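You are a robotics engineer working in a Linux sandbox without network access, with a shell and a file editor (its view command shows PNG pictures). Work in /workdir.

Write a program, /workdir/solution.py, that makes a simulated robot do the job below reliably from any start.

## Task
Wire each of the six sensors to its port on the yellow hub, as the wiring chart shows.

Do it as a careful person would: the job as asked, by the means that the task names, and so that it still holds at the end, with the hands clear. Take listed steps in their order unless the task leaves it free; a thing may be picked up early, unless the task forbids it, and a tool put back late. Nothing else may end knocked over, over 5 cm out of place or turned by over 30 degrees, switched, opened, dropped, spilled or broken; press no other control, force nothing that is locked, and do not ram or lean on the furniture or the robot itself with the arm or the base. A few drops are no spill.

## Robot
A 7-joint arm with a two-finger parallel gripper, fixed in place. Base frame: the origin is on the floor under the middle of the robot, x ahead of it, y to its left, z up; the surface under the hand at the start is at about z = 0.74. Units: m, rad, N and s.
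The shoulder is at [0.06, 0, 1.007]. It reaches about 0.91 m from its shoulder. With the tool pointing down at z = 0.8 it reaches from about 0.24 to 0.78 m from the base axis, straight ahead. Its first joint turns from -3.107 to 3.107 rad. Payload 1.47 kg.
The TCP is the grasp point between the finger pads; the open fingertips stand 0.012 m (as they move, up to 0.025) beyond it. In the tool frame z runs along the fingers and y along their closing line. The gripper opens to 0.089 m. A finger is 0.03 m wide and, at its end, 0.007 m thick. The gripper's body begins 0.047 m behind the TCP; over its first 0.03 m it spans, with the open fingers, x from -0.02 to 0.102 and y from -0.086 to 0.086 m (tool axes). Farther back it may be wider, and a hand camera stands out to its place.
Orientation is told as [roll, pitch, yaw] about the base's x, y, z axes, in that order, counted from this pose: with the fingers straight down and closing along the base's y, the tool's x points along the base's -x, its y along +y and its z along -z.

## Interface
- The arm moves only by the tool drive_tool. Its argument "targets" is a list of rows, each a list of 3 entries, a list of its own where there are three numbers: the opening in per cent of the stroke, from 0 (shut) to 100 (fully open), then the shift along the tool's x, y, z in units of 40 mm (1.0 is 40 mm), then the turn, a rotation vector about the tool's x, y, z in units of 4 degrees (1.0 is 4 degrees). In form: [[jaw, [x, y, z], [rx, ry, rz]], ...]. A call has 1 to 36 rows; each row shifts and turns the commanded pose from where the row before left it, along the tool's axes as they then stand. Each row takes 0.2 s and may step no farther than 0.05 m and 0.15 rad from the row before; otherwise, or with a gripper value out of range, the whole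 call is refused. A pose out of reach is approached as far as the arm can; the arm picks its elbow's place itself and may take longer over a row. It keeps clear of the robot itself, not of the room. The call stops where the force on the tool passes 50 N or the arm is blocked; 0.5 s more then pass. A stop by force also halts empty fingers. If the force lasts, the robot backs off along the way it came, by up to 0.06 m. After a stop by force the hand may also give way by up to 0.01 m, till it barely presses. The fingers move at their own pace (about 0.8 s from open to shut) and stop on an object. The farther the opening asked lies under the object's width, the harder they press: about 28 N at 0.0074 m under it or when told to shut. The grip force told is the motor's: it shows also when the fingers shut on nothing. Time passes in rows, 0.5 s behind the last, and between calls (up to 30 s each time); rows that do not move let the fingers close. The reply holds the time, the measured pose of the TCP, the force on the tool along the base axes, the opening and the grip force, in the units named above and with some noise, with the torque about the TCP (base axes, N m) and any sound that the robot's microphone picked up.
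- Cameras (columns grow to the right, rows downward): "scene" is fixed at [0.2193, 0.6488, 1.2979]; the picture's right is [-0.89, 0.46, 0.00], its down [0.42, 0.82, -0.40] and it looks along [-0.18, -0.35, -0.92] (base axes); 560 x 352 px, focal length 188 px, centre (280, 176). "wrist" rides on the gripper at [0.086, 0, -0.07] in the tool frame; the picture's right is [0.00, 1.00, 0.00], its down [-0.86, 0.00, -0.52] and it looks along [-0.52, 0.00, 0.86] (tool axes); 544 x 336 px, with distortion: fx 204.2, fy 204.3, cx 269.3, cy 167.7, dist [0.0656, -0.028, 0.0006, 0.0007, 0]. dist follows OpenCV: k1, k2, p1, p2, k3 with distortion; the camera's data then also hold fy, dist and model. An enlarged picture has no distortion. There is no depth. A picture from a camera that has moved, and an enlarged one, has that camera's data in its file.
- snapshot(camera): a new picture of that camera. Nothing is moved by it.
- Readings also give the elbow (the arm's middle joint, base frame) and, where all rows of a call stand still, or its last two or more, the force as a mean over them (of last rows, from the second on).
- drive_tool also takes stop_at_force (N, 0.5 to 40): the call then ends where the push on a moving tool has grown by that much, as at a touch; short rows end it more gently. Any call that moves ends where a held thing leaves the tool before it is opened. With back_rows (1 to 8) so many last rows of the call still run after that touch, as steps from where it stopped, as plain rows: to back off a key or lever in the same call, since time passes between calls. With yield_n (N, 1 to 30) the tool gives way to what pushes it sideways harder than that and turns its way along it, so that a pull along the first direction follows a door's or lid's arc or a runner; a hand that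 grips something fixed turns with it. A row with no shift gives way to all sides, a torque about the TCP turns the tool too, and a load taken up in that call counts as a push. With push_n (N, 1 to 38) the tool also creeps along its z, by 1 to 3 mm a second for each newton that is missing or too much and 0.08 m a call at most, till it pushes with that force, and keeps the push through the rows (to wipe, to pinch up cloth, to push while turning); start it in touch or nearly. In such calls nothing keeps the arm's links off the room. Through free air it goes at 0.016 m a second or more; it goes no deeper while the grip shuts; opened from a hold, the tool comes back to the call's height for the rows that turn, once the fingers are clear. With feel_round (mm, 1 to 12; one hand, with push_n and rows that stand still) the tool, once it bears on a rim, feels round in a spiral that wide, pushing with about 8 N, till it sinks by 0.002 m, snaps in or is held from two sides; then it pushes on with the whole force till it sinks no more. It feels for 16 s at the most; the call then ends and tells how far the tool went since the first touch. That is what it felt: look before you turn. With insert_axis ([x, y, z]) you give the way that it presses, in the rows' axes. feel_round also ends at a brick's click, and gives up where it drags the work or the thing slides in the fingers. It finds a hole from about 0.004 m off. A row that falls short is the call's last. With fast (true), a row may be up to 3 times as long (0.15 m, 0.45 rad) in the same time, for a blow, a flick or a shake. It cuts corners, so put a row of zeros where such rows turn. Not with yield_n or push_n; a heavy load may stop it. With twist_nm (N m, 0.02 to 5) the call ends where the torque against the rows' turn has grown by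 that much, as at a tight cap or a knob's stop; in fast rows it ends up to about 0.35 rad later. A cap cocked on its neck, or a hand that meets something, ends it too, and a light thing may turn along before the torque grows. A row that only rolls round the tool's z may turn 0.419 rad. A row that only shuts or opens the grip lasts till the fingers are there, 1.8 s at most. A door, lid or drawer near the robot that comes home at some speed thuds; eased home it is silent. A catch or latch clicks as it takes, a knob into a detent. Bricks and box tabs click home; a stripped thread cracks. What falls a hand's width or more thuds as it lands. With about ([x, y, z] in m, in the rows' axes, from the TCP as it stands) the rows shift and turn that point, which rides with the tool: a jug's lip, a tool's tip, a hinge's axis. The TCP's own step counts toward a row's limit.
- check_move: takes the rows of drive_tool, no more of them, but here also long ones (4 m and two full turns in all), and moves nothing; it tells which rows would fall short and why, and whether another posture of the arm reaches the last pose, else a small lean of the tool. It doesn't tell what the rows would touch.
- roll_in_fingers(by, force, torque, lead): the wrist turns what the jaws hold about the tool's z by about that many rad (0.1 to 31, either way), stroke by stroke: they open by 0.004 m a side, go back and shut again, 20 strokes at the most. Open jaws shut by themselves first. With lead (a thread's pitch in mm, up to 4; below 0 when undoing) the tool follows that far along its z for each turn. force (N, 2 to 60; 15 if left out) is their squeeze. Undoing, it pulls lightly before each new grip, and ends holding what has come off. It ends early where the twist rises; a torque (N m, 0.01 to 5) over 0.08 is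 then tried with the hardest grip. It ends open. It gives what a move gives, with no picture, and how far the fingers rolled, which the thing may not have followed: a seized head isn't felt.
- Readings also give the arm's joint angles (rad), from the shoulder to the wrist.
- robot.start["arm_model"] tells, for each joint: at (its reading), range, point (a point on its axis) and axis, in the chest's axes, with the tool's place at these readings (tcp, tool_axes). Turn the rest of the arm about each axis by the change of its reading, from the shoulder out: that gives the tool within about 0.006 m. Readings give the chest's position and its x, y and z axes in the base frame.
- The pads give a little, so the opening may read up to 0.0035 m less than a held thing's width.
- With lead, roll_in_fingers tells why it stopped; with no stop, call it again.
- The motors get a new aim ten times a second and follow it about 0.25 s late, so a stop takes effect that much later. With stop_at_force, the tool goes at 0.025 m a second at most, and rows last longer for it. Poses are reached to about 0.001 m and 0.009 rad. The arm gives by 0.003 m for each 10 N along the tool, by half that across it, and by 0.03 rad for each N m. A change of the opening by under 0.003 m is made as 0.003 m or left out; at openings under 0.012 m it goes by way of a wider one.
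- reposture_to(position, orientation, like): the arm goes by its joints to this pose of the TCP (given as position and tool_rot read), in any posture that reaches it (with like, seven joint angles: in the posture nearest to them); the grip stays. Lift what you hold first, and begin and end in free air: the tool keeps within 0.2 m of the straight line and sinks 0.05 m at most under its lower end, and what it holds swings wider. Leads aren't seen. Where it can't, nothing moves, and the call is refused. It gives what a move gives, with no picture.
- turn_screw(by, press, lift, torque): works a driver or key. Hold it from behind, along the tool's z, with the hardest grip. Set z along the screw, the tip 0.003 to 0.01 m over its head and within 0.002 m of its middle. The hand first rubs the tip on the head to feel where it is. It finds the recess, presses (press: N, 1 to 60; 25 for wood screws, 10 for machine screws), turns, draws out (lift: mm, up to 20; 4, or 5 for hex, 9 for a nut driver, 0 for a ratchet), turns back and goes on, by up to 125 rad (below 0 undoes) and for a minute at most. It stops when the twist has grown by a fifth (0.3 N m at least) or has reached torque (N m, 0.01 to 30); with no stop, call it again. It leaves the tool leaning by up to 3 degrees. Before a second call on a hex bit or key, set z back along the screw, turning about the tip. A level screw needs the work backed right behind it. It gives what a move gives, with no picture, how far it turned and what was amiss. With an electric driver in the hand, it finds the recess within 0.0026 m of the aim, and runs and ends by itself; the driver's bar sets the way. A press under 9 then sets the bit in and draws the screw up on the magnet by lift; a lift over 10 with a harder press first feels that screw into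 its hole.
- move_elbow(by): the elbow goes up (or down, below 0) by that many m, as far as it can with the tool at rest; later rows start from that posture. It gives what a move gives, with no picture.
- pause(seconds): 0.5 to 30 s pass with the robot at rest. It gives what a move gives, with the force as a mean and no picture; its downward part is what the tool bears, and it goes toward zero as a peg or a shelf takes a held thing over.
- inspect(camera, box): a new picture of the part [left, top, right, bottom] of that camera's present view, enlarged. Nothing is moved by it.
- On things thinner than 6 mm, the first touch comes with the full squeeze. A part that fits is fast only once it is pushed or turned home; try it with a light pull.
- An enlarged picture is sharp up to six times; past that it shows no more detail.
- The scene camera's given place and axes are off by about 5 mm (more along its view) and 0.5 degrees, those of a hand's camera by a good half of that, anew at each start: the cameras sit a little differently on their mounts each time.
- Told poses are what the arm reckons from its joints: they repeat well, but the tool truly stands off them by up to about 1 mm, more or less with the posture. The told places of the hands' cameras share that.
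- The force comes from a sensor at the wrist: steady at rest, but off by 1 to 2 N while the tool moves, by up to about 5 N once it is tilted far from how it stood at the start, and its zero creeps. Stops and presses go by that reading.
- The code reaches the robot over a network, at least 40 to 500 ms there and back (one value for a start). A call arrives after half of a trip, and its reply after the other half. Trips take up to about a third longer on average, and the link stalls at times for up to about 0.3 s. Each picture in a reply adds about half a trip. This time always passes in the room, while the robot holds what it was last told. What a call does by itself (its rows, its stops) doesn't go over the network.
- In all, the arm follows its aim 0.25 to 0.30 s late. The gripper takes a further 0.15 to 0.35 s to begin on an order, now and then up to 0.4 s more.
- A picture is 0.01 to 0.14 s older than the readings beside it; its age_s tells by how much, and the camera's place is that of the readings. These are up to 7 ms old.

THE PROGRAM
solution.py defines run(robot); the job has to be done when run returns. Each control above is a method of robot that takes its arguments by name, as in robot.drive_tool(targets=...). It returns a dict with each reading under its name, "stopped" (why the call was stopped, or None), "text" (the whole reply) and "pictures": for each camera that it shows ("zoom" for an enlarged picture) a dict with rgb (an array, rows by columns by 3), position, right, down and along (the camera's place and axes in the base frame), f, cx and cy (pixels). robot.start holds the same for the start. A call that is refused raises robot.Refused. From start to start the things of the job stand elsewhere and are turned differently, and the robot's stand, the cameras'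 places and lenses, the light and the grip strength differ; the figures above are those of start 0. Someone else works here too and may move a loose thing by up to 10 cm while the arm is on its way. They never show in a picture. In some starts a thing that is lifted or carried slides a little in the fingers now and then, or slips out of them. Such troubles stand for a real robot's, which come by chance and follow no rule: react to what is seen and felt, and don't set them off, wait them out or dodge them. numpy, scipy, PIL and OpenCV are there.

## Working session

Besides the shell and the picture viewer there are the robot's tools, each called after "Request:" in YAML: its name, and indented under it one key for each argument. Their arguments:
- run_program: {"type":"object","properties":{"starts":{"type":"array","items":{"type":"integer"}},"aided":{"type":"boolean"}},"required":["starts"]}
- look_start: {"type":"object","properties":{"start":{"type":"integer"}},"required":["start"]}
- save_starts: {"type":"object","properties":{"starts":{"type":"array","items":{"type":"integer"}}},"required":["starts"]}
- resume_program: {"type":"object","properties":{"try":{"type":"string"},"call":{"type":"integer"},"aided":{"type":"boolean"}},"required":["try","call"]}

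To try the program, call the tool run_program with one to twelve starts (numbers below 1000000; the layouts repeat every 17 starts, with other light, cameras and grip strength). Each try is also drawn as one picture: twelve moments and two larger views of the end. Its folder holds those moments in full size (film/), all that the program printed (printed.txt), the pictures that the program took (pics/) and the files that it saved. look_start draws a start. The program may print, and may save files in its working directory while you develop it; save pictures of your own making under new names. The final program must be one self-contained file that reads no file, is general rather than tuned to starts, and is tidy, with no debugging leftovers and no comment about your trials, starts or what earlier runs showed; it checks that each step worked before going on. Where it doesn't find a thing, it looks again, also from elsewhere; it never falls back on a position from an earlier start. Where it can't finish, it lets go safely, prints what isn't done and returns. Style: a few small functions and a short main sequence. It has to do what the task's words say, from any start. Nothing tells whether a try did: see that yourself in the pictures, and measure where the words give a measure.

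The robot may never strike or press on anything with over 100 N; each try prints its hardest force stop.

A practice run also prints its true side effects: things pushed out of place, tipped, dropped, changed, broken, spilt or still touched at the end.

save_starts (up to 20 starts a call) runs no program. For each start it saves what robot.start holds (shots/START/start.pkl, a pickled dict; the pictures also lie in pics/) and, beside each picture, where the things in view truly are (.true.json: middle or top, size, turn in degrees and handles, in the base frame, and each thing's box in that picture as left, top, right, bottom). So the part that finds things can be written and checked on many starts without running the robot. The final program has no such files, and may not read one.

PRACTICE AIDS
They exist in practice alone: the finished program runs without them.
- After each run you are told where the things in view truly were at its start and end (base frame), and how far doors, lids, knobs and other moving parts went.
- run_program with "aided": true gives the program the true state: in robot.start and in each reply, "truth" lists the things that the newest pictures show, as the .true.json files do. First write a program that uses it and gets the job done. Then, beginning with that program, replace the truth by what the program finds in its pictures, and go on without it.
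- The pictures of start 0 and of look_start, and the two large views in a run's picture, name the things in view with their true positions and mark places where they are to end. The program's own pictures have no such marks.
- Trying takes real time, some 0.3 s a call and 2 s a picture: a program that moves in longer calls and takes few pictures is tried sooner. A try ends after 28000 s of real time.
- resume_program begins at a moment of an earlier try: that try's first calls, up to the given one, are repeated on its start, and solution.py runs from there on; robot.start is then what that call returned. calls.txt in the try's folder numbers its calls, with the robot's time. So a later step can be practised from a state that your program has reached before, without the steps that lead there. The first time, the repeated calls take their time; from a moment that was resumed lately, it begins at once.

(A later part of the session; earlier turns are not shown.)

```bash
cd /workdir; cat src/d_view.py src/e_plug.py
```

```text
# ---------------------------------------------------------------- pictures

class View:
    """An undistorted picture with its camera, and the hand as it stood then."""

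    def __init__(self, picture, hand=ORIGIN, opening=0.0):
        self.rgb = picture["rgb"]
        self.f, self.centre = picture["f"], np.array([picture["cx"], picture["cy"]])
        axes = np.array([picture["right"], picture["down"], picture["along"]]).T
        self.told = self.camera = Pose(picture["position"], Rotation.from_matrix(axes).as_matrix())
        self.told_hand, self.hand, self.opening = hand, hand, opening
        self.cache = {}

    def placed(self, frame, mount):
        """Express the view in a frame, with the camera set right by how it truly sits on the hand."""
        self.camera, self.hand = frame.inverse() @ self.told @ mount, frame.inverse() @ self.told_hand
        return self

    def project(self, points):
        local = self.camera.local(points)
        return self.centre + self.f * local[..., :2] / np.maximum(local[..., 2:], 1e-3)

    def rays(self, pixels):
        flat = (np.asarray(pixels) - self.centre) / self.f
        return unit(np.concatenate([flat, np.ones(flat.shape[:-1] + (1,))], -1)) @ self.camera.R.T

    def pixel_size(self, points):
        return self.camera.local(points)[..., 2] / self.f

    def shows(self, points, margin=0):
        pixels = self.project(points)
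        return ((pixels >= margin) & (pixels <= np.array(self.rgb.shape[1::-1]) - 1 - margin)).all(-1)

    def sample(self, image, points):
        """Values of an image of this view at some points in space."""
        pixels = self.project(points).astype(np.float32).reshape(-1, 2)
        count = len(pixels)
        pixels = np.resize(pixels, (-(-count // 1024), 1024, 2))
        values = cv2.remap(image, pixels, None, cv2.INTER_LINEAR, borderMode=cv2.BORDER_REPLICATE)
        return values.reshape((-1,) + image.shape[2:])[:count].reshape(np.shape(points)[:-1] + image.shape[2:])

    def behind_fingers(self, points):
        boxes = finger_boxes(self.opening) + np.array([[-MM], [MM]])
        return boxes_hide(self.hand.local(self.camera.p), self.hand.local(points), boxes)

    def sees(self, points):
        """Whether points are in the picture and hidden neither by the board nor by the fingers."""
        behind_board = boxes_hide(self.camera.p, points, BLOCKS + np.array([[MM], [-MM]]))
        return self.shows(points) & ~behind_board & ~self.behind_fingers(points)

    def smooth(self):
        if "smooth" not in self.cache:
            self.cache["smooth"] = cv2.GaussianBlur(self.rgb.astype(np.float32), (0, 0), 0.7)
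        return self.cache["smooth"]


class Eyes:
    """Takes enlarged pictures with the wrist camera, in the arm's working frame."""

    def __init__(self, robot, arm):
        self.robot, self.arm = robot, arm
        self.lens = robot.start["pictures"]["wrist"]
        self.seat = arm.told.inverse() @ View(self.lens).told
        self.mount = ORIGIN

    def look_at(self, point, zoom):
        lens, size = self.lens, np.array(self.lens["rgb"].shape[1::-1])
        local = (self.arm.pose @ self.seat @ self.mount).local(point)
        flat = local[:2] / max(local[2], 1e-3)
        square = min(flat @ flat, 2.0)
        k1, k2 = lens.get("dist", [0, 0])[:2]
        pixel = np.array([lens["cx"], lens["cy"]]) + lens["f"] * flat * (1 + k1 * square + k2 * square ** 2)
        half = size / zoom / 2
        pixel = np.clip(pixel, half, size - half)
        reply = self.robot.inspect(camera="wrist", box=np.r_[pixel - half, pixel + half].tolist())
        return View(reply["pictures"]["zoom"], self.arm.told, self.arm.opening).placed(self.arm.frame, self.mount)


def colour_terms(rgb):
    """Hue on the red-to-yellow scale (0 red, 1 yellow), warm saturation and brightness."""
    red, green, blue = np.moveaxis(rgb, -1, 0)
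    return (green - blue) / np.maximum(red - blue, 1), (red - blue) / (red + 12), rgb.mean(-1)


# ---------------------------------------------------------------- the board

def board_pose(x, y, z, heading):
    return Pose([x, y, z], turn(EZ * heading))


def find_board(view):
    """Rough pose of the board: a yellow hub with labels, dark sensors at both ends, a light strip beside it."""
    hue, warm, light = colour_terms(view.smooth())
    yellow = ((hue > 0.45) & (hue < 0.95) & (warm > 0.4)).astype(np.float32)
    level = np.log(light + 10).astype(np.float32)
    pale = np.where(yellow > 0, 0, np.clip(level - np.median(level), -0.7, 0.7)).astype(np.float32)
    hub = grid([-46, -12, 14], np.linspace(-110, 110, 12), [46]) * MM
    sensors = grid([-12, 14], np.r_[-295:-130:15, 135:300:15], [46]) * MM
    labels = np.vstack([SOCKETS, SENSORS + EY * 0.018, SENSORS - EY * 0.018]) - EX * 0.021
    strip = grid([67, 83], np.linspace(-285, 285, 16), [20]) * MM
    around = grid([48, 102], np.linspace(-285, 285, 16), [8]) * MM
    beyond = np.vstack([sensors, around])

    def score(states):
        def mean(image, points):
            c, s = np.cos(states[:, 2:]), np.sin(states[:, 2:])
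            world = np.stack([states[:, :1] + c * points[:, 0] - s * points[:, 1],
                              states[:, 1:2] + s * points[:, 0] + c * points[:, 1],
                              TABLE_Z + points[:, 2] + 0 * c], -1)
            return (view.sample(image, world) * view.shows(world)).mean(1)
        return (2 * mean(yellow, hub) - 2 * mean(yellow, beyond) + mean(pale, labels) - mean(pale, sensors)
                + mean(pale, strip) - mean(pale, around))

    places = grid(np.arange(-0.9, 0.95, 0.012), np.arange(-0.9, 0.95, 0.012), [TABLE_Z + TOP])
    blurred = cv2.dilate(yellow, np.ones((5, 5)))
    places = places[view.shows(places) & (view.sample(blurred, places) > 0.5) & (norm(places[:, :2]) < 0.95)]
    if not len(places):
        return None, 0.0
    best = []
    for heading in np.radians(np.arange(0, 360, 4)):
        states = np.c_[places[:, :2], np.full(len(places), heading)]
        scores = score(states)
        best.append((scores.max(), states[scores.argmax()]))
    states = np.array([state for _, state in sorted(best, key=lambda b: -b[0])[:4]])
    for scale in (1, 0.3):
        steps = np.arange(-4, 5) * scale
        states = (states[:, None] + grid(steps * 3 * MM, steps * 3 * MM, steps * 0.01)).reshape(-1, 3)
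        scores = score(states)
        states = states[[scores.argmax()]]
    x, y, heading = states[0]
    return board_pose(x, y, TABLE_Z, heading), scores.max()


def find_circle(view, centre, radius, search):
    """Pixel of the middle of a level circle that lies within search of centre, or None."""
    cell = 0.25 * MM
    size, reach = int((radius + search + MM) / cell), int(search / cell)
    steps = np.arange(-size, size + 1) * cell
    patch = view.sample(view.smooth(), centre + grid(steps, steps, [0]).reshape(len(steps), -1, 3))
    slope_x, slope_y = np.gradient(cv2.GaussianBlur(np.log(patch + 15), (0, 0), 1.0), axis=(0, 1))
    edges = []
    for angle in np.arange(32) * np.pi / 16:
        c, s = np.float32(np.cos(angle)), np.float32(np.sin(angle))
        at = (float(size + radius / cell * s), float(size + radius / cell * c))
        radial = cv2.getRectSubPix(slope_x * c + slope_y * s, (2 * reach + 1,) * 2, at)
        edges.append(norm(radial))
    total = np.sqrt(edges).mean(0)
    i, j = np.unravel_index(total.argmax(), total.shape)
    if min(i, j) == 0 or max(i, j) == 2 * reach or np.percentile(np.array(edges)[:, i, j], 20) < 0.02:
        return None
    offset = [i - reach + peak_offset(total[i - 1:i + 2, j]), j - reach + peak_offset(total[i, j - 1:j + 2]), 0]
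    return view.project(centre + np.array(offset) * cell)


def peak_offset(three):
    return 0.5 * (three[0] - three[2]) / min(three[0] - 2 * three[1] + three[2], -1e-9)


def robust_fit(residuals, values, scale, rounds=8):
    """Gauss-Newton fit that gives outliers little weight."""
    values = np.array(values, float)
    for _ in range(rounds):
        r = residuals(values)
        J = np.array([(residuals(values + step) - r) / 1e-5 for step in np.eye(len(values)) * 1e-5]).T
        weight = 1 / np.sqrt(1 + (r / scale) ** 2)
        values -= np.linalg.lstsq(J * weight[:, None], r * weight, rcond=None)[0]
    return values


def calibrate(views, board):
    """Fit the board's pose and the camera's seat on the hand to the sockets and holes in the views."""
    marks = [(p, RING_RADIUS) for p in SOCKETS] + [(p, HOLE_RADIUS) for p in HOLES]

    def poses(values):
        return board.nudged(values[:6]), ORIGIN.nudged(values[6:])

    def errors(values):
        fitted, mount = poses(values)
        return np.vstack([(view.placed(fitted, mount).project(points) - pixels) * view.pixel_size(points)[:, None]
                          for view, points, pixels in found])

    values, prior = np.zeros(12), np.array([0.002, 0.002, 0.1] + [0.02, 0.02, 0.002] + [0.05] * 3 + [0.02] * 3)
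    for search, scale in ((9 * MM, 1.5 * MM), (3 * MM, 0.4 * MM)):
        fitted, mount = poses(values)
        found = []
        for view in views:
            view.placed(fitted, mount)
            seen = [(p, find_circle(view, p, radius, search)) for p, radius in marks
                    if view.shows(p, (radius + search) / view.pixel_size(p)) and view.sees(p + EZ * MM)]
            seen = [(p, pixel) for p, pixel in seen if pixel is not None]
            if seen:
                found.append((view, np.array([p for p, _ in seen]), np.array([pixel for _, pixel in seen])))
        if sum(len(points) for _, points, _ in found) < 20:
            raise Setback("too few sockets seen")
        values = robust_fit(lambda v: np.r_[errors(v).ravel(), v * prior], values, scale)
    if np.median(norm(errors(values))) > 0.7 * MM:
        raise Setback("the sockets do not fit the board")
    return poses(values)


# ---------------------------------------------------------------- finding plugs

class Orange:
    """The orange of a view: its depth from the edge in pixels, its outline, and the bare table around it."""

    def __init__(self, view):
        rgb = view.smooth()
        hue, warm, _ = colour_terms(rgb)
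        redness = rgb[..., 0] - rgb[..., 1]
        tinted = (hue > 0.33 * warm - 0.10) & (hue < 0.45) & (warm > 0.2)
        core = cv2.morphologyEx((tinted & (warm > 0.42) & (redness > 18)).astype(np.uint8), cv2.MORPH_OPEN, np.ones((3, 3)))
        level = cv2.dilate(redness * core, np.ones((5, 5)))
        share = np.where(level > 0, redness / np.maximum(level, 1), 0) * ((hue > 0.33 * warm - 0.13) & (hue < 0.5))
        fine = (cv2.resize(share.astype(np.float32), None, fx=2, fy=2) > 0.52).astype(np.uint8)
        fine |= cv2.resize(cv2.erode(core, np.ones((3, 3))), None, fx=2, fy=2, interpolation=cv2.INTER_NEAREST)
        signed = (cv2.distanceTransform(fine, cv2.DIST_L2, 5) - cv2.distanceTransform(1 - fine, cv2.DIST_L2, 5)) / 2
        self.depth = np.clip(cv2.resize(signed, None, fx=0.5, fy=0.5, interpolation=cv2.INTER_AREA), -99, 99)
        contours = [c[::2, 0] for c in cv2.findContours(fine, cv2.RETR_LIST, cv2.CHAIN_APPROX_NONE)[0] if len(c) > 16]
        pixels = np.vstack(contours + [np.zeros((0, 2))]) / 2 - 0.25
        pixels = pixels[((pixels > 1) & (pixels < np.array(rgb.shape[1::-1]) - 2)).all(1)]
        self.outline = pixels
        self.table = ((rgb[..., 2] > 1.08 * rgb[..., 0] + 3) & (rgb[..., 1] > rgb[..., 0] + 2)
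                      & (rgb[..., 2] > 0.95 * rgb[..., 1]) & (rgb[..., 2] > 30)).astype(np.float32)

    @staticmethod
    def of(view):
        if "orange" not in view.cache:
            view.cache["orange"] = Orange(view)
        return view.cache["orange"]


FAN = np.arange(24) * np.pi / 12


def silhouette(plug, eyes, rays, parts=(BODY, BOOT)):
    """How far rays pass outside the plug, and the slope of that by the plug's shift and turn."""
    best, slopes = np.full(len(rays), np.inf), np.zeros((len(rays), 6))
    every, offset = np.arange(len(rays)), eyes - plug.p
    for index, outline in parts:
        axis = plug.R[:, index]
        across = unit(np.cross(rays, axis))
        along = np.cross(rays, across)
        lift = np.outer(along @ axis, np.sin(FAN))
        support = lift[..., None] * outline[:, 0] + np.sqrt(np.maximum(1 - lift ** 2, 0))[..., None] * outline[:, 1]
        gaps = np.outer((across * offset).sum(1), np.cos(FAN)) + np.outer((along * offset).sum(1), np.sin(FAN)) - support.max(2)
        k = gaps.argmax(1)
        normal = across * np.cos(FAN[k, None]) + along * np.sin(FAN[k, None])
        height, radius = outline[support[every, k].argmax(1)].T
        touch = height[:, None] * axis + radius[:, None] * unit(normal - np.outer(normal @ axis, axis))
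        nearer = gaps[every, k] < best
        best[nearer] = gaps[every, k][nearer]
        slopes[nearer] = -np.c_[normal, np.cross(touch, normal)][nearer]
    return best, slopes


def outline_rays(views, centre, count, others=()):
    """Rays through the orange outline round a place, without those that belong to other plugs."""
    eyes, rays = [np.zeros((0, 3))], [np.zeros((0, 3))]
    for view in views:
        pixels = Orange.of(view).outline
        pixels = pixels[norm(pixels - view.project(centre)) * view.pixel_size(centre) < 27 * MM]
        pixels = pixels[::max(1, len(pixels) // count)]
        rays.append(view.rays(pixels))
        eyes.append(np.tile(view.camera.p, (len(pixels), 1)))
    eyes, rays = np.vstack(eyes), np.vstack(rays)
    for other in others:
        if norm(other.p - centre) < 0.08:
            free = silhouette(other, eyes, rays)[0] > MM
            eyes, rays = eyes[free], rays[free]
    return eyes, rays


def fit_plug(plug, eyes, rays, scales):
    for scale in scales:
        gaps, slopes = silhouette(plug, eyes, rays)
        weight = 1 / (1 + (gaps / np.where(gaps > 0, 1.5 * scale, scale)) ** 2) ** 2
        normal = slopes.T @ (slopes * weight[:, None]) + np.diag([0.1] * 3 + [3e-5] * 3)
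        plug = plug.nudged(-1.3 * np.linalg.solve(normal, slopes.T @ (gaps * weight)))
    return plug


def part_distance(points, parts):
    """Rough distance of points in the plug's frame from some of its parts."""
    best = np.inf
    for index, outline in parts:
        along = points[..., index]
        radial = np.sqrt(np.maximum((points ** 2).sum(-1) - along ** 2, 0)) - np.interp(along, *outline.T)
        beyond = np.maximum(outline[0, 0] - along, along - outline[-1, 0])
        best = np.minimum(best, np.hypot(np.maximum(radial, 0), np.maximum(beyond, 0)) + np.minimum(np.maximum(radial, beyond), 0))
    return best


def plug_skin(parts, spacing):
    """Points on the surface of parts of a plug."""
    points = []
    for index, outline in parts:
        for along in np.linspace(outline[0, 0], outline[-1, 0], int(np.ptp(outline[:, 0]) / spacing) + 2):
            radius = np.interp(along, *outline.T)
            angles = np.linspace(0, 2 * np.pi, max(4, int(2 * np.pi * radius / spacing)), endpoint=False)
            points.append(np.roll(np.c_[np.full(len(angles), along), radius * np.cos(angles), radius * np.sin(angles)], index, 1))
    return np.vstack(points)


ORANGE_SKIN = plug_skin((BODY, BOOT), 2.5 * MM) * 0.95
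METAL_SKIN = plug_skin((COLLAR, PIN), 3 * MM) * [0.7, 0.7, 0.97]
PLUG_SKIN = plug_skin((BODY, BOOT, COLLAR, PIN), 2.5 * MM)
PLUG_CORE = np.array([[0, 0, 1.5, 7], [0, 0, -4, 7], [0, 0, -9.5, 7], [7, 0, 0, 6], [12, 0, 0, 5.5], [17, 0, 0, 3.8]]) * MM
TURNS = Rotation.random(120, random_state=0).as_matrix()


def plug_score(plug, views, eyes, rays):
    """How well a plug at this pose explains the views: about 1 for a clear one, under 0.3 for none."""
    gaps = silhouette(plug, eyes, rays)[0]
    outline = np.exp(-(gaps / (0.6 * MM)) ** 2).sum()
    seen = orange = bare = metal = 0.0
    for view in views:
        skin, shaft, look = plug(ORANGE_SKIN), plug(METAL_SKIN), Orange.of(view)
        visible = view.sees(skin)
        seen += visible.mean()
        orange += (visible & (view.sample(look.depth, skin) > -0.5)).mean()
        bare += (visible * view.sample(look.table, skin)).mean()
        metal += (view.sees(shaft) * view.sample(look.table, shaft)).mean()
    if seen < 1.2:
        return 0.0
    sunk = max(0.0, -box_distance(plug(ORANGE_SKIN), SOLIDS[[0, 1, 2, 4, -1]]).min() - 1.5 * MM)
    sunk += max(0.0, -plug(PIN_TIP)[2])
    own = np.exp(-(np.maximum(gaps, 0) / (4 * MM)) ** 2).sum()
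    return (0.6 * orange - 3 * bare - 0.3 * metal) / seen + 0.5 * outline / (own + 5) - sunk / (10 * MM)


def plug_places(views):
    """Places that lie deep inside orange in most views that see them, the likeliest first."""
    places = []
    heights = np.arange(4, 110, 1.5) * MM
    for view in views:
        depth = Orange.of(view).depth
        ridge = (depth >= cv2.dilate(depth, np.ones((5, 5))) - 0.25) & (depth * view.camera.p[2] / view.f > 2.5 * MM)
        pixels = np.argwhere(ridge)[:, ::-1]
        pixels = pixels[np.unique(pixels // 5, axis=0, return_index=True)[1]]
        rays = view.rays(pixels)
        places.append(view.camera.p + rays[:, None] * ((heights - view.camera.p[2]) / rays[:, 2:])[..., None])
    places = np.vstack(places).reshape(-1, 3)
    places = places[box_distance(places, SOLIDS) > 2 * MM]
    total, count, eyes = np.zeros(len(places)), np.zeros(len(places)), []
    for view in views:
        visible = view.sees(places)
        depth = view.sample(Orange.of(view).depth, places) * view.pixel_size(places)
        total += visible * np.clip(depth / (6 * MM), -0.7, 1.1)
        count += visible
        eyes.append(visible[:, None] * unit(places - view.camera.p))
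    spread = count - norm(np.sum(eyes, 0))
    score = np.where(spread > 0.01, total / (count + 0.5), 0)
    order = np.argsort(-score)
    return places[order[score[order] > 0.25]]


def views_of(views, place, most=5):
    """The views that show a place best, one from each standpoint."""
    ranked = sorted((v for v in views if v.sees(place[None])[0]),
                    key=lambda v: (not v.shows(place, 20 * MM / v.pixel_size(place)), v.pixel_size(place)))
    chosen = []
    for view in ranked:
        if all(norm(view.camera.p - other.camera.p) > 0.01 for other in chosen):
            chosen.append(view)
    return chosen[:most]


def fit_many(places, turns, eyes, rays, scales):
    """Fit a plug made of balls to the rays, from many poses at once; gives the poses and how well each does."""
    side = unit(np.cross(rays, EX + 0.1 * EY))
    flat = np.stack([side, np.cross(rays, side)], 1).astype(np.float32)
    origin = np.einsum("nij,nj->ni", flat, eyes - places[0]).astype(np.float32)
    shifts, every = places - places[0], np.arange(len(places))[:, None]
    for scale in scales:
        arms = np.einsum("hij,kj->hki", turns, PLUG_CORE[:, :3])
        away = origin - ((arms + shifts[:, None]).astype(np.float32) @ flat.reshape(-1, 3).T).reshape(arms.shape[:2] + origin.shape)
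        gaps = np.hypot(away[..., 0], away[..., 1]) - PLUG_CORE[:, 3:].astype(np.float32)
        k = gaps.argmin(1)
        gaps, away = gaps[every, k, np.arange(len(rays))], unit(away[every, k, np.arange(len(rays))])
        normal = away[..., :1] * flat[:, 0] + away[..., 1:] * flat[:, 1]
        slopes = np.concatenate([normal, np.cross(arms[every, k], normal)], -1)
        weight = 1 / (1 + (gaps / scale) ** 2) ** 1.5
        weighted = (slopes * weight[..., None]).transpose(0, 2, 1)
        steps = 1.3 * np.linalg.solve(weighted @ slopes + np.diag([0.5] * 3 + [1e-4] * 3), weighted @ gaps[..., None])[..., 0]
        shifts, turns = shifts + steps[:, :3], Rotation.from_rotvec(steps[:, 3:]).as_matrix() @ turns
    return shifts + places[0], turns, weight.mean(1)


def search_plug(views, place, others):
    """The best pose for a plug that has some part at this place, with its score."""
    eyes, rays = outline_rays(views, place, 130 // len(views), others)
    if len(rays) < 20:
        return None, 0.0
    places, turns, merit = fit_many(place - TURNS @ np.array([3, 0, -3]) * MM, TURNS, eyes, rays,
                                    np.array([5, 4, 3, 3, 2, 2, 1.5, 1.5, 1.2]) * MM)
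    cores = places[:, None] + np.einsum("hij,kj->hki", turns, PLUG_CORE[:, :3])
    for view in views:
        depth = view.sample(Orange.of(view).depth, cores) * view.pixel_size(place)
        merit -= np.clip(PLUG_CORE[:, 3] - depth, 0, 8 * MM).mean(-1) / (20 * MM * len(views))
    starts = []
    for k in np.argsort(-merit):
        if len(starts) < 6 and all(norm(cores[k] - cores[other]).max() > 5 * MM for other in starts):
            starts.append(k)
    fits = [fit_plug(Pose(places[k], turns[k]), eyes, rays, np.array([2, 1.5, 1.2, 1, 0.8, 0.8]) * MM) for k in starts]
    return refine_plug(max(fits, key=lambda fit: plug_score(fit, views, eyes, rays)), views, others)


def refine_plug(plug, views, others):
    eyes, rays = outline_rays(views, plug.p, 110, others)
    plug = fit_plug(plug, eyes, rays, np.array([1.5, 1, 1, 0.7, 0.7, 0.5, 0.5, 0.5]) * MM)
    return plug, plug_score(plug, views, eyes, rays)


def orange_share(plug, views):
    """How much of a plug at this pose shows as orange in the views."""
    skin = plug(ORANGE_SKIN)
    seen = [view.sees(skin) for view in views]
    return sum((s & (v.sample(Orange.of(v).depth, skin) > -1)).sum() for v, s in zip(views, seen)) / (np.sum(seen) + 10)


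def unexplained(places, plug, views):
    """The places that do not owe their orange to this plug."""
    near, chosen = norm(places - plug.p) < 0.05, views_of(views, plug.p)
    hits = np.zeros(len(places))
    for view in chosen:
        hits[near] += silhouette(plug, np.tile(view.camera.p, (near.sum(), 1)), unit(places[near] - view.camera.p))[0] < MM
    return places[hits < max(2, len(chosen) - 1)]


def find_plugs(views, known):
    """Poses of the plugs in the views, other than the known ones."""
    places, found = plug_places(views), list(known)
    for plug in known:
        places = unexplained(places, plug, views)
    for _ in range(50):
        if not len(places):
            break
        place = places[0]
        chosen = views_of(views, place)
        fresh = [v for v in chosen if all(silhouette(p, v.camera.p[None], unit(place - v.camera.p)[None])[0][0] > 0 for p in found)]
        if len(fresh) >= 2:
            plug, score = search_plug(chosen, place, found)
            if score > 0.45 and all(part_distance(p.local(plug(PLUG_CORE[:, :3])), (BODY, BOOT)).min() > MM for p in found):
                found.append(plug)
                places = unexplained(places, plug, views)
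        places = places[norm(places - place) > 6 * MM]
    return found[len(known):]
```

```bash
cd /workdir; cat src/f_edge.py src/g_cord.py; cat dev/util.py dev/lg.sh dev/show.py dev/build.sh dev/load.py
```

```text
# ---------------------------------------------------------------- measuring a plug closely

def rim(index, along, radius, count=24):
    angles = np.arange(count) * 2 * np.pi / count
    return np.roll(np.c_[np.full(count, along), radius * np.cos(angles), radius * np.sin(angles)], index, 1)


RIMS = [np.vstack([rim(index, *ring) for ring in outline]) for index, outline in PARTS] + [rim(2, *BODY[1][-1])]


def plug_contour(plug, view):
    """Points on the edges of a plug that the view should show, with the outward direction of each."""
    eye, points, normals = plug.local(view.camera.p), [], []
    for corners in RIMS[:4 + int(eye[2] > 0.25 * norm(eye))]:
        hull = corners[cv2.convexHull(view.project(plug(corners)).astype(np.float32), returnPoints=False)[:, 0]]
        sides = np.roll(hull, -1, 0) - hull
        across = np.cross(sides, unit(hull - eye))
        ends = np.cumsum(norm(across))
        marks = np.arange(0.5 * MM, ends[-1], MM)
        k = np.searchsorted(ends, marks)
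        points.append(hull[k] + sides[k] * (1 - (ends[k] - marks) / norm(across[k]))[:, None])
        normals.append(unit(across[k]) * np.sign((across[k] * (hull[k] - corners.mean(0))).sum(1))[:, None])
    points, normals = np.vstack(points), np.vstack(normals)
    sight = (points + 0.3 * MM * normals)[:, None] + unit(eye - points)[:, None] * np.arange(0.5, 40, 2)[:, None] * MM
    clear = (part_distance(sight, PARTS).min(1) > 0) & view.sees(plug(points))
    return plug(points[clear]), normals[clear] @ plug.R.T


def edge_offsets(view, points, normals, search):
    """How far along its normal the clearest edge lies from each point, and how clear it is (0 to 1)."""
    if "log" not in view.cache:
        view.cache["log"] = np.log(view.smooth() + 12)
    cell = max(0.12 * MM, 0.6 * np.median(view.pixel_size(points)))
    steps = np.arange(-int(search / cell) - 2, int(search / cell) + 3) * cell
    profile = view.sample(view.cache["log"], points[:, None] + normals[:, None] * steps[:, None])
    change = profile[:, 2:] - profile[:, :-2]
    slope = norm(change - 0.6 * change.mean(-1, keepdims=True))
    best = (np.sqrt(slope) * np.exp(-0.5 * (steps[1:-1] / search) ** 2))[:, 1:-1].argmax(1) + 1
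    three = np.array([slope[np.arange(len(points)), best + k] for k in (-1, 0, 1)])
    fine = np.clip(0.5 * (three[0] - three[2]) / np.minimum(three[0] - 2 * three[1] + three[2], -1e-6), -1, 1)
    return steps[best + 1] + fine * cell, three[1] ** 2 / (three[1] ** 2 + 0.06 ** 2)


def fit_edges(plug, views, searches, belief=None):
    """Draw a plug's pose to the edges in some views; gives it with the share of its edges that are found.

    A belief is a pose, axes, and how far the shift and the turn along these may be off."""
    found = 0.0
    for search in searches:
        slopes, offsets, clear = [], [], []
        for view in views:
            points, normals = plug_contour(plug, view)
            if len(points) > 10:
                slopes.append(np.c_[normals, np.cross(points - plug.p, normals)])
                for values, new in zip((offsets, clear), edge_offsets(view, points, normals, search)):
                    values.append(new)
        if not slopes:
            return plug, 0.0
        slopes, offsets, clear = np.vstack(slopes), np.concatenate(offsets), np.concatenate(clear)
        found = np.mean(clear * np.exp(-(offsets / (0.4 * MM)) ** 2))
        weight = clear / (1 + (2.5 * offsets / search) ** 2) / (1.5 * MM) ** 2
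        normal, pull = slopes.T @ (slopes * weight[:, None]), slopes.T @ (offsets * weight)
        if belief is not None:
            pose, axes, spread = belief
            frame = np.kron(np.eye(2), axes)
            trust = frame @ np.diag(np.asarray(spread) ** -2.0) @ frame.T
            normal, pull = normal + trust, pull + trust @ np.r_[pose.p - plug.p, turn_vector(pose.R @ plug.R.T)]
        plug = plug.nudged(np.linalg.solve(normal + np.diag([2e5] * 3 + [30] * 3), pull))
    return plug, found


SEARCHES = np.array([2, 2, 1.5, 1.2, 1, 0.8, 0.6, 0.5, 0.5]) * MM


# ---------------------------------------------------------------- tracing cords

COLOURS = ("yellow", "white", "black", "green", "red", "purple")
YELLOW, WHITE, BLACK, GREEN, RED, PURPLE, GREY, ORANGE, BLUE = range(9)
# Tints as (log red over green, log blue over both), against the white of the labels.
TINTS = ((YELLOW, 0.2, -1.0), (GREEN, -0.5, -0.1), (RED, 0.95, -0.5), (RED, 0.65, -0.3), (PURPLE, 0.35, 0.4),
         (GREY, 0.0, 0.0), (GREY, 0.15, -0.25), (ORANGE, 0.8, -0.9), (ORANGE, 0.5, -0.5), (BLUE, -0.14, 0.27))
CORD_STEP = 5 * MM
BENDS = np.array([[0.0, 0.0]] + [[size * np.cos(a), size * np.sin(a)] for k, size in enumerate((0.15, 0.35, 0.7))
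                                 for a in (np.arange(6) + k / 2) * np.pi / 3])


def label_white(views):
    points = (SENSORS[:, None] + grid(np.linspace(-37, -20, 8), np.linspace(-22, 22, 12), [1]) * MM).reshape(-1, 3)
    return np.percentile(np.vstack([v.sample(v.smooth(), points)[v.sees(points)] for v in views]), 70, axis=0)


def colour_classes(view, white, width):
    """The class of each pixel; width is that of a cord, in pixels."""
    red, green, blue = cv2.split(np.log((view.smooth() + 5) / (white + 5).astype(np.float32)))
    a, b, light = red - green, blue - (red + green) / 2, (red + green + blue) / 3
    nearest = np.argmin([(a - np.float32(x)) ** 2 + (b - np.float32(y)) ** 2 for _, x, y in TINTS], 0)
    classes = np.array([tint[0] for tint in TINTS], np.uint8)[nearest]
    groove = cv2.morphologyEx(light, cv2.MORPH_BLACKHAT, np.ones((int(2 * width) | 1,) * 2))
    classes[(classes == GREY) & (light > -0.9)] = WHITE
    classes[(classes == GREY) & (light < -1.35)] = BLACK
    classes[np.isin(classes, (GREY, BLUE, YELLOW, ORANGE)) & (green < -1.3) & (red < -1.1) & (groove > 0.3)] = BLACK
    return classes


def solid_depth(view, plugs):
    """How far along the view the board, a finger or a plug stops the sight, for every second pixel."""
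    rows, columns = view.rgb.shape[:2]
    x, y = np.meshgrid(np.arange(0.5, columns, 2) - view.centre[0], np.arange(0.5, rows, 2) - view.centre[1])
    rays = np.dstack([x, y, np.full(x.shape, view.f)]) @ view.camera.R.T / view.f
    depth = np.full(x.shape, 9, np.float32)
    for frame, boxes in ((ORIGIN, BLOCKS), (view.hand, finger_boxes(view.opening) + np.array([[-MM], [MM]]))):
        slow = np.moveaxis(1 / (rays @ frame.R + 1e-9), -1, 0).astype(np.float32)
        for low, high in (boxes - frame.local(view.camera.p)).astype(np.float32):
            a, b = low[:, None, None] * slow, high[:, None, None] * slow
            enter, leave = np.minimum(a, b).max(0), np.maximum(a, b).min(0)
            depth = np.where((enter < leave) & (enter > 0), np.minimum(depth, enter), depth)
    x, y, z = np.moveaxis(view.camera.p + rays * depth[..., None], -1, 0) / MM
    on_board, on_top = (depth < 9) & (z < 47), (np.abs(z - 5) < 0.1) | (np.abs(z - 20.5) < 0.1)
    view.cache["like"] = {WHITE: on_board & (on_top | (x > 60)),
                          BLACK: on_board & ~on_top & ((x > 60) | (np.abs(y) > 116))}
    for plug, corners in itertools.product([p for p in plugs if view.shows(p.p, -50)], RIMS[:4]):
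        covered = np.zeros(depth.shape, np.uint8)
        cv2.fillConvexPoly(covered, cv2.convexHull((view.project(plug(corners)) / 2).astype(np.int32)), 1)
        depth[covered > 0] = np.minimum(depth[covered > 0], view.camera.local(plug(corners.mean(0)))[2] - 4 * MM)
    return depth


def cord_map(view, white, colour):
    """For each pixel, how well it suits the middle of a cord of this colour: 1 well, 0 no telling, -1 not at all."""
    width = 2 * CORD_RADIUS * view.f / (view.camera.p[2] - 0.02)
    if "classes" not in view.cache:
        view.cache["classes"] = colour_classes(view, white, width)
    if colour not in view.cache:
        classes = view.cache["classes"]
        own = (classes == colour).astype(np.uint8)
        depth = cv2.distanceTransform(own, cv2.DIST_L2, 3) - cv2.distanceTransform(1 - own, cv2.DIST_L2, 3)
        value = np.clip(cv2.GaussianBlur(depth, (0, 0), 0.8) / (0.4 * width), np.where(classes == BLUE, -1, -0.6), 1)
        value[cv2.morphologyEx(own, cv2.MORPH_OPEN, np.ones((int(1.9 * width) | 1,) * 2)) > 0] = 0
        if colour in view.cache["like"]:
            like = cv2.dilate(cv2.resize(view.cache["like"][colour].astype(np.uint8), own.shape[::-1]), np.ones((3, 3)))
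            value[(like > 0) & (value > 0)] *= 0.25
        view.cache[colour] = value.astype(np.float16)
    return view.cache[colour]


def stack(images):
    size = np.max([image.shape for image in images], 0)
    return np.array([np.pad(image, [(0, rest) for rest in size - image.shape]) for image in images])


class CordField:
    """Tells how well points in space suit a cord of one colour, by all views that see them."""

    def __init__(self, views, solid, white, colour):
        self.maps = stack([cord_map(view, white, colour) for view in views])
        self.solid = solid
        lenses = [np.array([[v.f, 0, v.centre[0] + 0.5], [0, v.f, v.centre[1] + 0.5], [0, 0, 1]]) @ v.camera.R.T for v in views]
        self.lenses = np.array([np.c_[lens, -lens @ v.camera.p] for lens, v in zip(lenses, views)], np.float32)

    def __call__(self, points):
        x, y, z = np.moveaxis(self.lenses @ np.c_[points, np.ones(len(points))].T.astype(np.float32), 1, 0)
        x, y = x / np.maximum(z, MM), y / np.maximum(z, MM)
        v, k = np.nonzero((z > 0.03) & (x >= 0) & (y >= 0) & (x < self.maps.shape[2]) & (y < self.maps.shape[1]))
        x, y = x[v, k].astype(int), y[v, k].astype(int)
        seen = z[v, k] < self.solid[v, y // 2, x // 2] + MM
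        value = np.bincount(k, seen * self.maps[v, y, x], len(points)) / (np.bincount(k, seen, len(points)) + 0.7)
        return value - 1.5 * inside_board(points)


def inside_board(points):
    x, y, z = points.T
    inside = z < 0.5 * MM
    for low, high in BLOCKS:
        inside |= (z < high[2]) & (x > low[0]) & (x < high[0]) & (y > low[1]) & (y < high[1])
    return inside


def trace(field, plug, steps, ends=(), width=250):
    """Follow a cord from a plug's boot, to that of one of the ends if any are given.

    Gives its mean merit, its points and the plug at which it ends."""
    ways = unit(np.c_[np.ones(len(BENDS)), 5 * BENDS]) @ plug.R.T
    points, merit = np.tile(plug(BOOT_END), (len(ways), 1)), np.zeros(len(ways))
    boots = np.array([end(BOOT_END) for end in ends])
    history, best = [], (-np.inf, 0, 0)
    for step in range(steps + (3 if ends else 0)):
        side = unit(np.cross(ways, [0.3, 0.5, 0.81]))[:, None]
        ways = unit(ways[:, None] + BENDS[:, :1] * side + BENDS[:, 1:] * np.cross(ways[:, None], side)).reshape(-1, 3)
        points = np.repeat(points, len(BENDS), 0) + CORD_STEP * ways
        merit = (merit[:, None] - 1.5 * norm(BENDS) ** 2).ravel() + field(points)
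        miss = cdist(points, boots).min(1) / CORD_STEP if ends else 0 * merit
        order = np.argsort(2 * np.maximum(miss - 0.9 * max(steps - step, 0) - 1, 0) - merit)[:6 * width]
        cells = np.c_[points[order] / (3 * MM), ways[order] * 2].round().astype(int) @ 61 ** np.arange(6)
        keep = order[np.sort(np.unique(cells, return_index=True)[1])[:width]]
        points, ways, merit = points[keep], ways[keep], merit[keep]
        history.append((points, keep // len(BENDS)))
        if step >= steps - (4 if ends else 1):
            final = merit - 2.5 * miss[keep]
            best = max(best, (final.max() / (step + 1), step, final.argmax()))
    cord, k = [], best[2]
    for points, parents in history[best[1]::-1]:
        cord, k = [points[k]] + cord, parents[k]
    cord = np.array([plug(BOOT_END)] + cord)
    cord[1:-1] = (cord[:-2] + 2 * cord[1:-1] + cord[2:]) / 4
    return best[0], cord, ends[norm(boots - cord[-1]).argmin()] if ends else None


class Lead:
    """A cord as points from the first plug to the second, which may not have been found."""

    def __init__(self, colour, plugs, cord, clarity):
        self.colour, self.plugs, self.cord, self.clarity = colour, plugs, cord, clarity


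def find_leads(views, white, plugs):
    """Trace the cords from plug to plug, the clearest first."""
    solid = stack([solid_depth(view, plugs) for view in views])
    fields = {colour: CordField(views, solid, white, colour) for colour in range(len(COLOURS))}
    fit = {(plug, colour): trace(field, plug, 4, width=20)[0] + trace(field, plug, 10, width=30)[0]
           for plug in plugs for colour, field in fields.items()}
    plugs, leads, steps = list(plugs), [], round(CORD_LENGTH / CORD_STEP)
    for paired, least in ((True, 0.45), (True, 0.15), (False, 0.0)):
        if not plugs or not fields:
            break
        slots, traces = list(fields) * 2, []
        for row, column in zip(*linear_sum_assignment([[-fit[plug, colour] for colour in slots] for plug in plugs])):
            plug, colour = plugs[row], slots[column]
            ends = [end for end in plugs if paired and end is not plug and norm(end.p - plug.p) < CORD_LENGTH + 0.04]
            if ends or not paired:
                traces.append((*trace(fields[colour], plug, steps, ends), plug, colour))
        for merit, cord, end, plug, colour in sorted(traces, key=lambda t: -t[0]):
            own = [plug, end] if paired else [plug]
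            if merit > least and colour in fields and all(p in plugs for p in own):
                leads.append(Lead(colour, own, cord, fields.pop(colour)(cord)))
                plugs = [p for p in plugs if p not in own]
    return leads


import pickle, time, os
np.set_printoptions(precision=4,suppress=True,linewidth=170)
P=lambda q:(q.p,q.R)
def pack(v): return (dict(rgb=v.rgb,f=v.f,cx=v.centre[0],cy=v.centre[1],position=v.told.p,right=v.told.R[:,0],down=v.told.R[:,1],along=v.told.R[:,2]),P(v.told_hand),v.opening)
def fmt(p): return '%s z%s x%s'%((p.p*1e3).round(1),p.R[:,2].round(2),p.R[:,0].round(2))
class Counted:
    def __init__(s,robot,n=0,start=None): s.r=robot;s.n=n;s.start=start or robot.start;s.t=0;s.Refused=robot.Refused
    def __getattr__(s,k):
        f=getattr(s.r,k)
        def g(**kw):
            s.n+=1;r=f(**kw);s.t=r.get('t',s.t)
            if r.get('stopped') or 'heard' in r['text']: LOG('   call',s.n,(r.get('stopped') or '')[:40],[l for l in r['text'].split('\n') if 'heard' in l],np.round(r['ft_force'],1),'open %.4f'%r['opening'])
            return r
        return g
def LOG(*a):
    with open('log.txt','a') as f: print(*a,file=f)
def save(bench,scene=None):
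    d=dict(start=bench.robot.start,frame=P(bench.arm.frame),mount=P(bench.eyes.mount),white=bench.white,wiring=bench.wiring,seated={k:P(v) for k,v in bench.seated.items()},t=bench.robot.t,jaw=bench.arm.jaw,failures=bench.failures)
    if scene is not None:
        d.update(views=[pack(v) for v in scene.views],plugs=[P(p) for p in scene.plugs],leads=[(l.colour,[scene.plugs.index(p) for p in l.plugs],l.cord,l.clarity) for l in scene.leads])
        cv2.imwrite('sk%04d.png'%bench.robot.n,sketch(scene.leads,scene.plugs))
    pickle.dump(d,open('st%04d.pkl'%bench.robot.n,'wb'))
def restore(robot,run,n):
    d=pickle.load(open('/workdir/runs/%s/st%04d.pkl'%(run,n),'rb'))
    bench=Bench(Counted(robot,n,d['start']) if robot else type('R',(),dict(start=d['start'])))
    bench.arm.frame,bench.eyes.mount,bench.white,bench.wiring=Pose(*d['frame']),Pose(*d['mount']),d['white'],d['wiring']
    bench.seated={k:Pose(*v) for k,v in d['seated'].items()}
    if robot: bench.arm.note(robot.start)
    bench.arm.jaw=d['jaw'];scene=None;bench.failures=d.get('failures',[])
    if 'views' in d:
        plugs=[next((q for q in bench.seated.values() if norm(q.p-p[0])<1e-9),Pose(*p)) for p in d['plugs']]
        scene=Scene([View(p,Pose(*h),o).placed(bench.arm.frame,bench.eyes.mount) for p,h,o in d['views']],plugs,[Lead(c,[plugs[i] for i in I],cord,cl) for c,I,cord,cl in d['leads']])
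    return bench,scene
def draw(view,plugs=(),cords=(),scale=1.0,pts=None):
    im=cv2.resize(view.rgb[:,:,::-1],None,fx=scale,fy=scale,interpolation=cv2.INTER_CUBIC)
    F=lambda P:np.round(((view.project(P)+.5)*scale-.5)*16).astype(np.int32)
    for k,p in enumerate(plugs):
        if not view.shows(p.p,-200): continue
        for part in PARTS: cv2.polylines(im,[cv2.convexHull(F(p(plug_skin((part,),0.001))))],True,(0,255,0),1,cv2.LINE_AA,4)
    for c in cords: cv2.polylines(im,[F(c)],False,(255,255,0),1,cv2.LINE_AA,4)
    if pts is not None:
        for q in F(pts): cv2.circle(im,tuple(q.tolist()),16,(255,0,255),-1,cv2.LINE_AA,4)
    return im
PAL=[(0,220,255),(255,255,255),(0,0,0),(0,200,0),(0,0,220),(200,0,160)]
def sketch(leads,plugs,w=960,h=580):
    im=np.full((h,w,3),(150,120,100),np.uint8)
    F=lambda Q:np.c_[w/2-Q[:,1]*1000,300-Q[:,0]*1000].round().astype(np.int32)
    for lo,hi in BLOCKS[[3,0,1,2,4]]:
        a,b=F(np.array([lo,hi]));cv2.rectangle(im,a.tolist(),b.tolist(),(110,110,110) if hi[2]>.01 else (170,170,170),-1)
    for q in F(np.vstack([SOCKETS,HOLES])): cv2.circle(im,q.tolist(),6,(190,190,190),1)
    for p in plugs:
        for part in PARTS[::-1]: cv2.fillConvexPoly(im,cv2.convexHull(F(p(plug_skin((part,),.002)))),(0,130,255) if part is BODY or part is BOOT else (220,220,220))
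    seg=sorted(((l.cord[k][2],k,l) for l in leads for k in range(len(l.cord)-1)),key=lambda t:t[0])
    for z,k,l in seg:
        a,b=F(l.cord[k:k+2]);cv2.line(im,a.tolist(),b.tolist(),PAL[l.colour],int(2+z/.025) if l.clarity[k]>.05 else 1)
    return im
SHOTS=[]
def shot(label,im):
    im=np.ascontiguousarray(cv2.resize(im,(480,300),interpolation=cv2.INTER_AREA));cv2.putText(im,label,(3,14),0,0.5,(0,255,255),1);SHOTS.append(im)
    L=SHOTS+[SHOTS[0]*0]*(-len(SHOTS)%4)
    cv2.imwrite('sheet.png',np.vstack([np.hstack(L[i:i+4]) for i in range(0,len(L),4)]))
def scene_shot(bench,label,point=None,zoom=3):
    v=View(bench.robot.start['pictures']['scene']).placed(bench.arm.frame,ORIGIN)
    c=v.project(bench.arm.pose.p if point is None else point);h=np.array([280,176])/zoom;c=np.clip(c,h,np.array([560,352])-h)
    shot(label,bench.robot.inspect(camera='scene',box=np.r_[c-h,c+h].tolist())['pictures']['zoom']['rgb'][:,:,::-1])
def wrist_shot(bench,label,point,zoom=1.05,plugs=()):
    shot(label,draw(bench.eyes.look_at(point,zoom),plugs))
#!/bin/bash
for r in "$@"; do echo "#### $r"; grep -v '^wiring' /workdir/runs/$r/log.txt | sed 's/drive_tool //; s/: the force on the tool changed.*got//; s/tip moved/d/' | cut -c1-170; done
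# usage: show.py run call x y [n] [size]  -> sketch + crops round a place
exec(open('/workdir/dev/load.py').read());_crop=crop;exec(open('/workdir/dev/util.py').read())
def panel(run,n,c,k=3,size=.13,out=380):
    b,sc=restore(None,run,n);c=np.array(c,float)
    ims=[cv2.resize(sketch(sc.leads,sc.plugs),(out*960//580,out),interpolation=cv2.INTER_AREA)]
    for v in views_of(sc.views,c,k): ims.append(crop(v,c,sc.plugs,[l.cord for l in sc.leads],size,out))
    ims+=[np.zeros((out,out,3),np.uint8)]*(k+1-len(ims))
    cv2.putText(ims[0],'%s %d'%(run,n),(3,14),0,.5,(0,255,255))
    return np.hstack(ims)
if __name__=='__main__':
    rows=[]
    for a in sys.argv[1:]:
        a=a.split(',');rows.append(panel(a[0],int(a[1]),[float(a[2]),float(a[3]),.02],3,float(a[4]) if len(a)>4 else .13))
    cv2.imwrite('v/m.png',np.vstack(rows))
#!/bin/bash
cd /workdir; cat src/[a-y]_*.py "$@" > solution.py; python3 -m py_compile solution.py && wc -l solution.py
import glob,pickle,sys,time
sys.path.insert(0,'/workdir')
from mont import mont
for _f in sorted(glob.glob('/workdir/src/[a-y]_*.py')): exec(compile(open(_f).read(),_f,'exec'))
np.set_printoptions(precision=4,suppress=True,linewidth=170)
def dataset(s):
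    d=pickle.load(open(f'/workdir/runs/0{13 if s<9 else 14}_start{s}/log.pkl','rb'))
    M=Pose(*d['mount']);B=Pose(*d['board']);mk=lambda L:[View(p,Pose(*h),o).placed(B,M) for p,h,o in L]
    return mk(d['views'])[:-1],Pose(*d['board']),[B.inverse()@Pose(*p) for p in d['plugs']],mk(d['chart'])
def draw(view,plugs=(),cords=(),scale=1.0,pts=None):
    im=cv2.resize(view.rgb[:,:,::-1],None,fx=scale,fy=scale,interpolation=cv2.INTER_CUBIC)
    F=lambda P:np.round(((view.project(P)+.5)*scale-.5)*16).astype(np.int32)
    for k,p in enumerate(plugs):
        if not view.shows(p.p,-30): continue
        for part in (BODY,BOOT,COLLAR,PIN):
            cv2.polylines(im,[cv2.convexHull(F(p(plug_skin((part,),0.001))))],True,(0,255,0) if part in(BODY,BOOT) else (255,255,0),1,cv2.LINE_AA,4) if False else cv2.polylines(im,[cv2.convexHull(F(p(plug_skin((part,),0.001))))],True,(0,255,0) if part[1][0,1]<0.0061 and part is not PIN else (255,255,0),1,cv2.LINE_AA,4)
        cv2.putText(im,str(k),tuple((F(p.p)//16).tolist()),0,.4,(255,255,255))
    for c in cords:
        cv2.polylines(im,[F(c)],False,(255,255,0),1,cv2.LINE_AA,4)
    if pts is not None:
        for q in F(pts): cv2.circle(im,tuple(q.tolist()),16,(255,0,255),-1,cv2.LINE_AA,4)
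    return im
def truth_match(p,T):
    c=p([0.0065,0,-0.01375]);T=[t for t in T if 'plug' in t['name']]
    t=min(T,key=lambda t:norm(c-t['centre']))
    return (c-t['centre'])*1e3,t['tilt'],np.degrees(np.arccos(p.R[2,2]))
def crop(v,c,plugs=(),cords=(),size=.045,out=200):
    h=size/v.pixel_size(c);px=v.project(c);sc=out/(2*h)
    w=View(dict(rgb=cv2.warpAffine(v.rgb,np.array([[sc,0,-(px[0]-h)*sc],[0,sc,-(px[1]-h)*sc]]),(out,out),flags=cv2.INTER_CUBIC),f=v.f*sc,cx=(v.centre[0]-px[0]+h)*sc,cy=(v.centre[1]-px[1]+h)*sc,position=v.camera.p,right=v.camera.R[:,0],down=v.camera.R[:,1],along=v.camera.R[:,2]))
    return draw(w,plugs,cords)
def scene_of(s):
    V,B,PL,C=dataset(s)
    leads=[Lead(c,[Pose(*p) for p in ps],cord,cl) for c,ps,cord,cl in pickle.load(open(f'/workdir/dev/leads{s}.pkl','rb'))]
    class R: start=pickle.load(open(f'/workdir/shots/{s}/start.pkl','rb'))
    arm=Arm(R);arm.frame=B
    return arm,Scene(V,[p for l in leads for p in l.plugs],sorted(leads,key=lambda l:l.colour))
```

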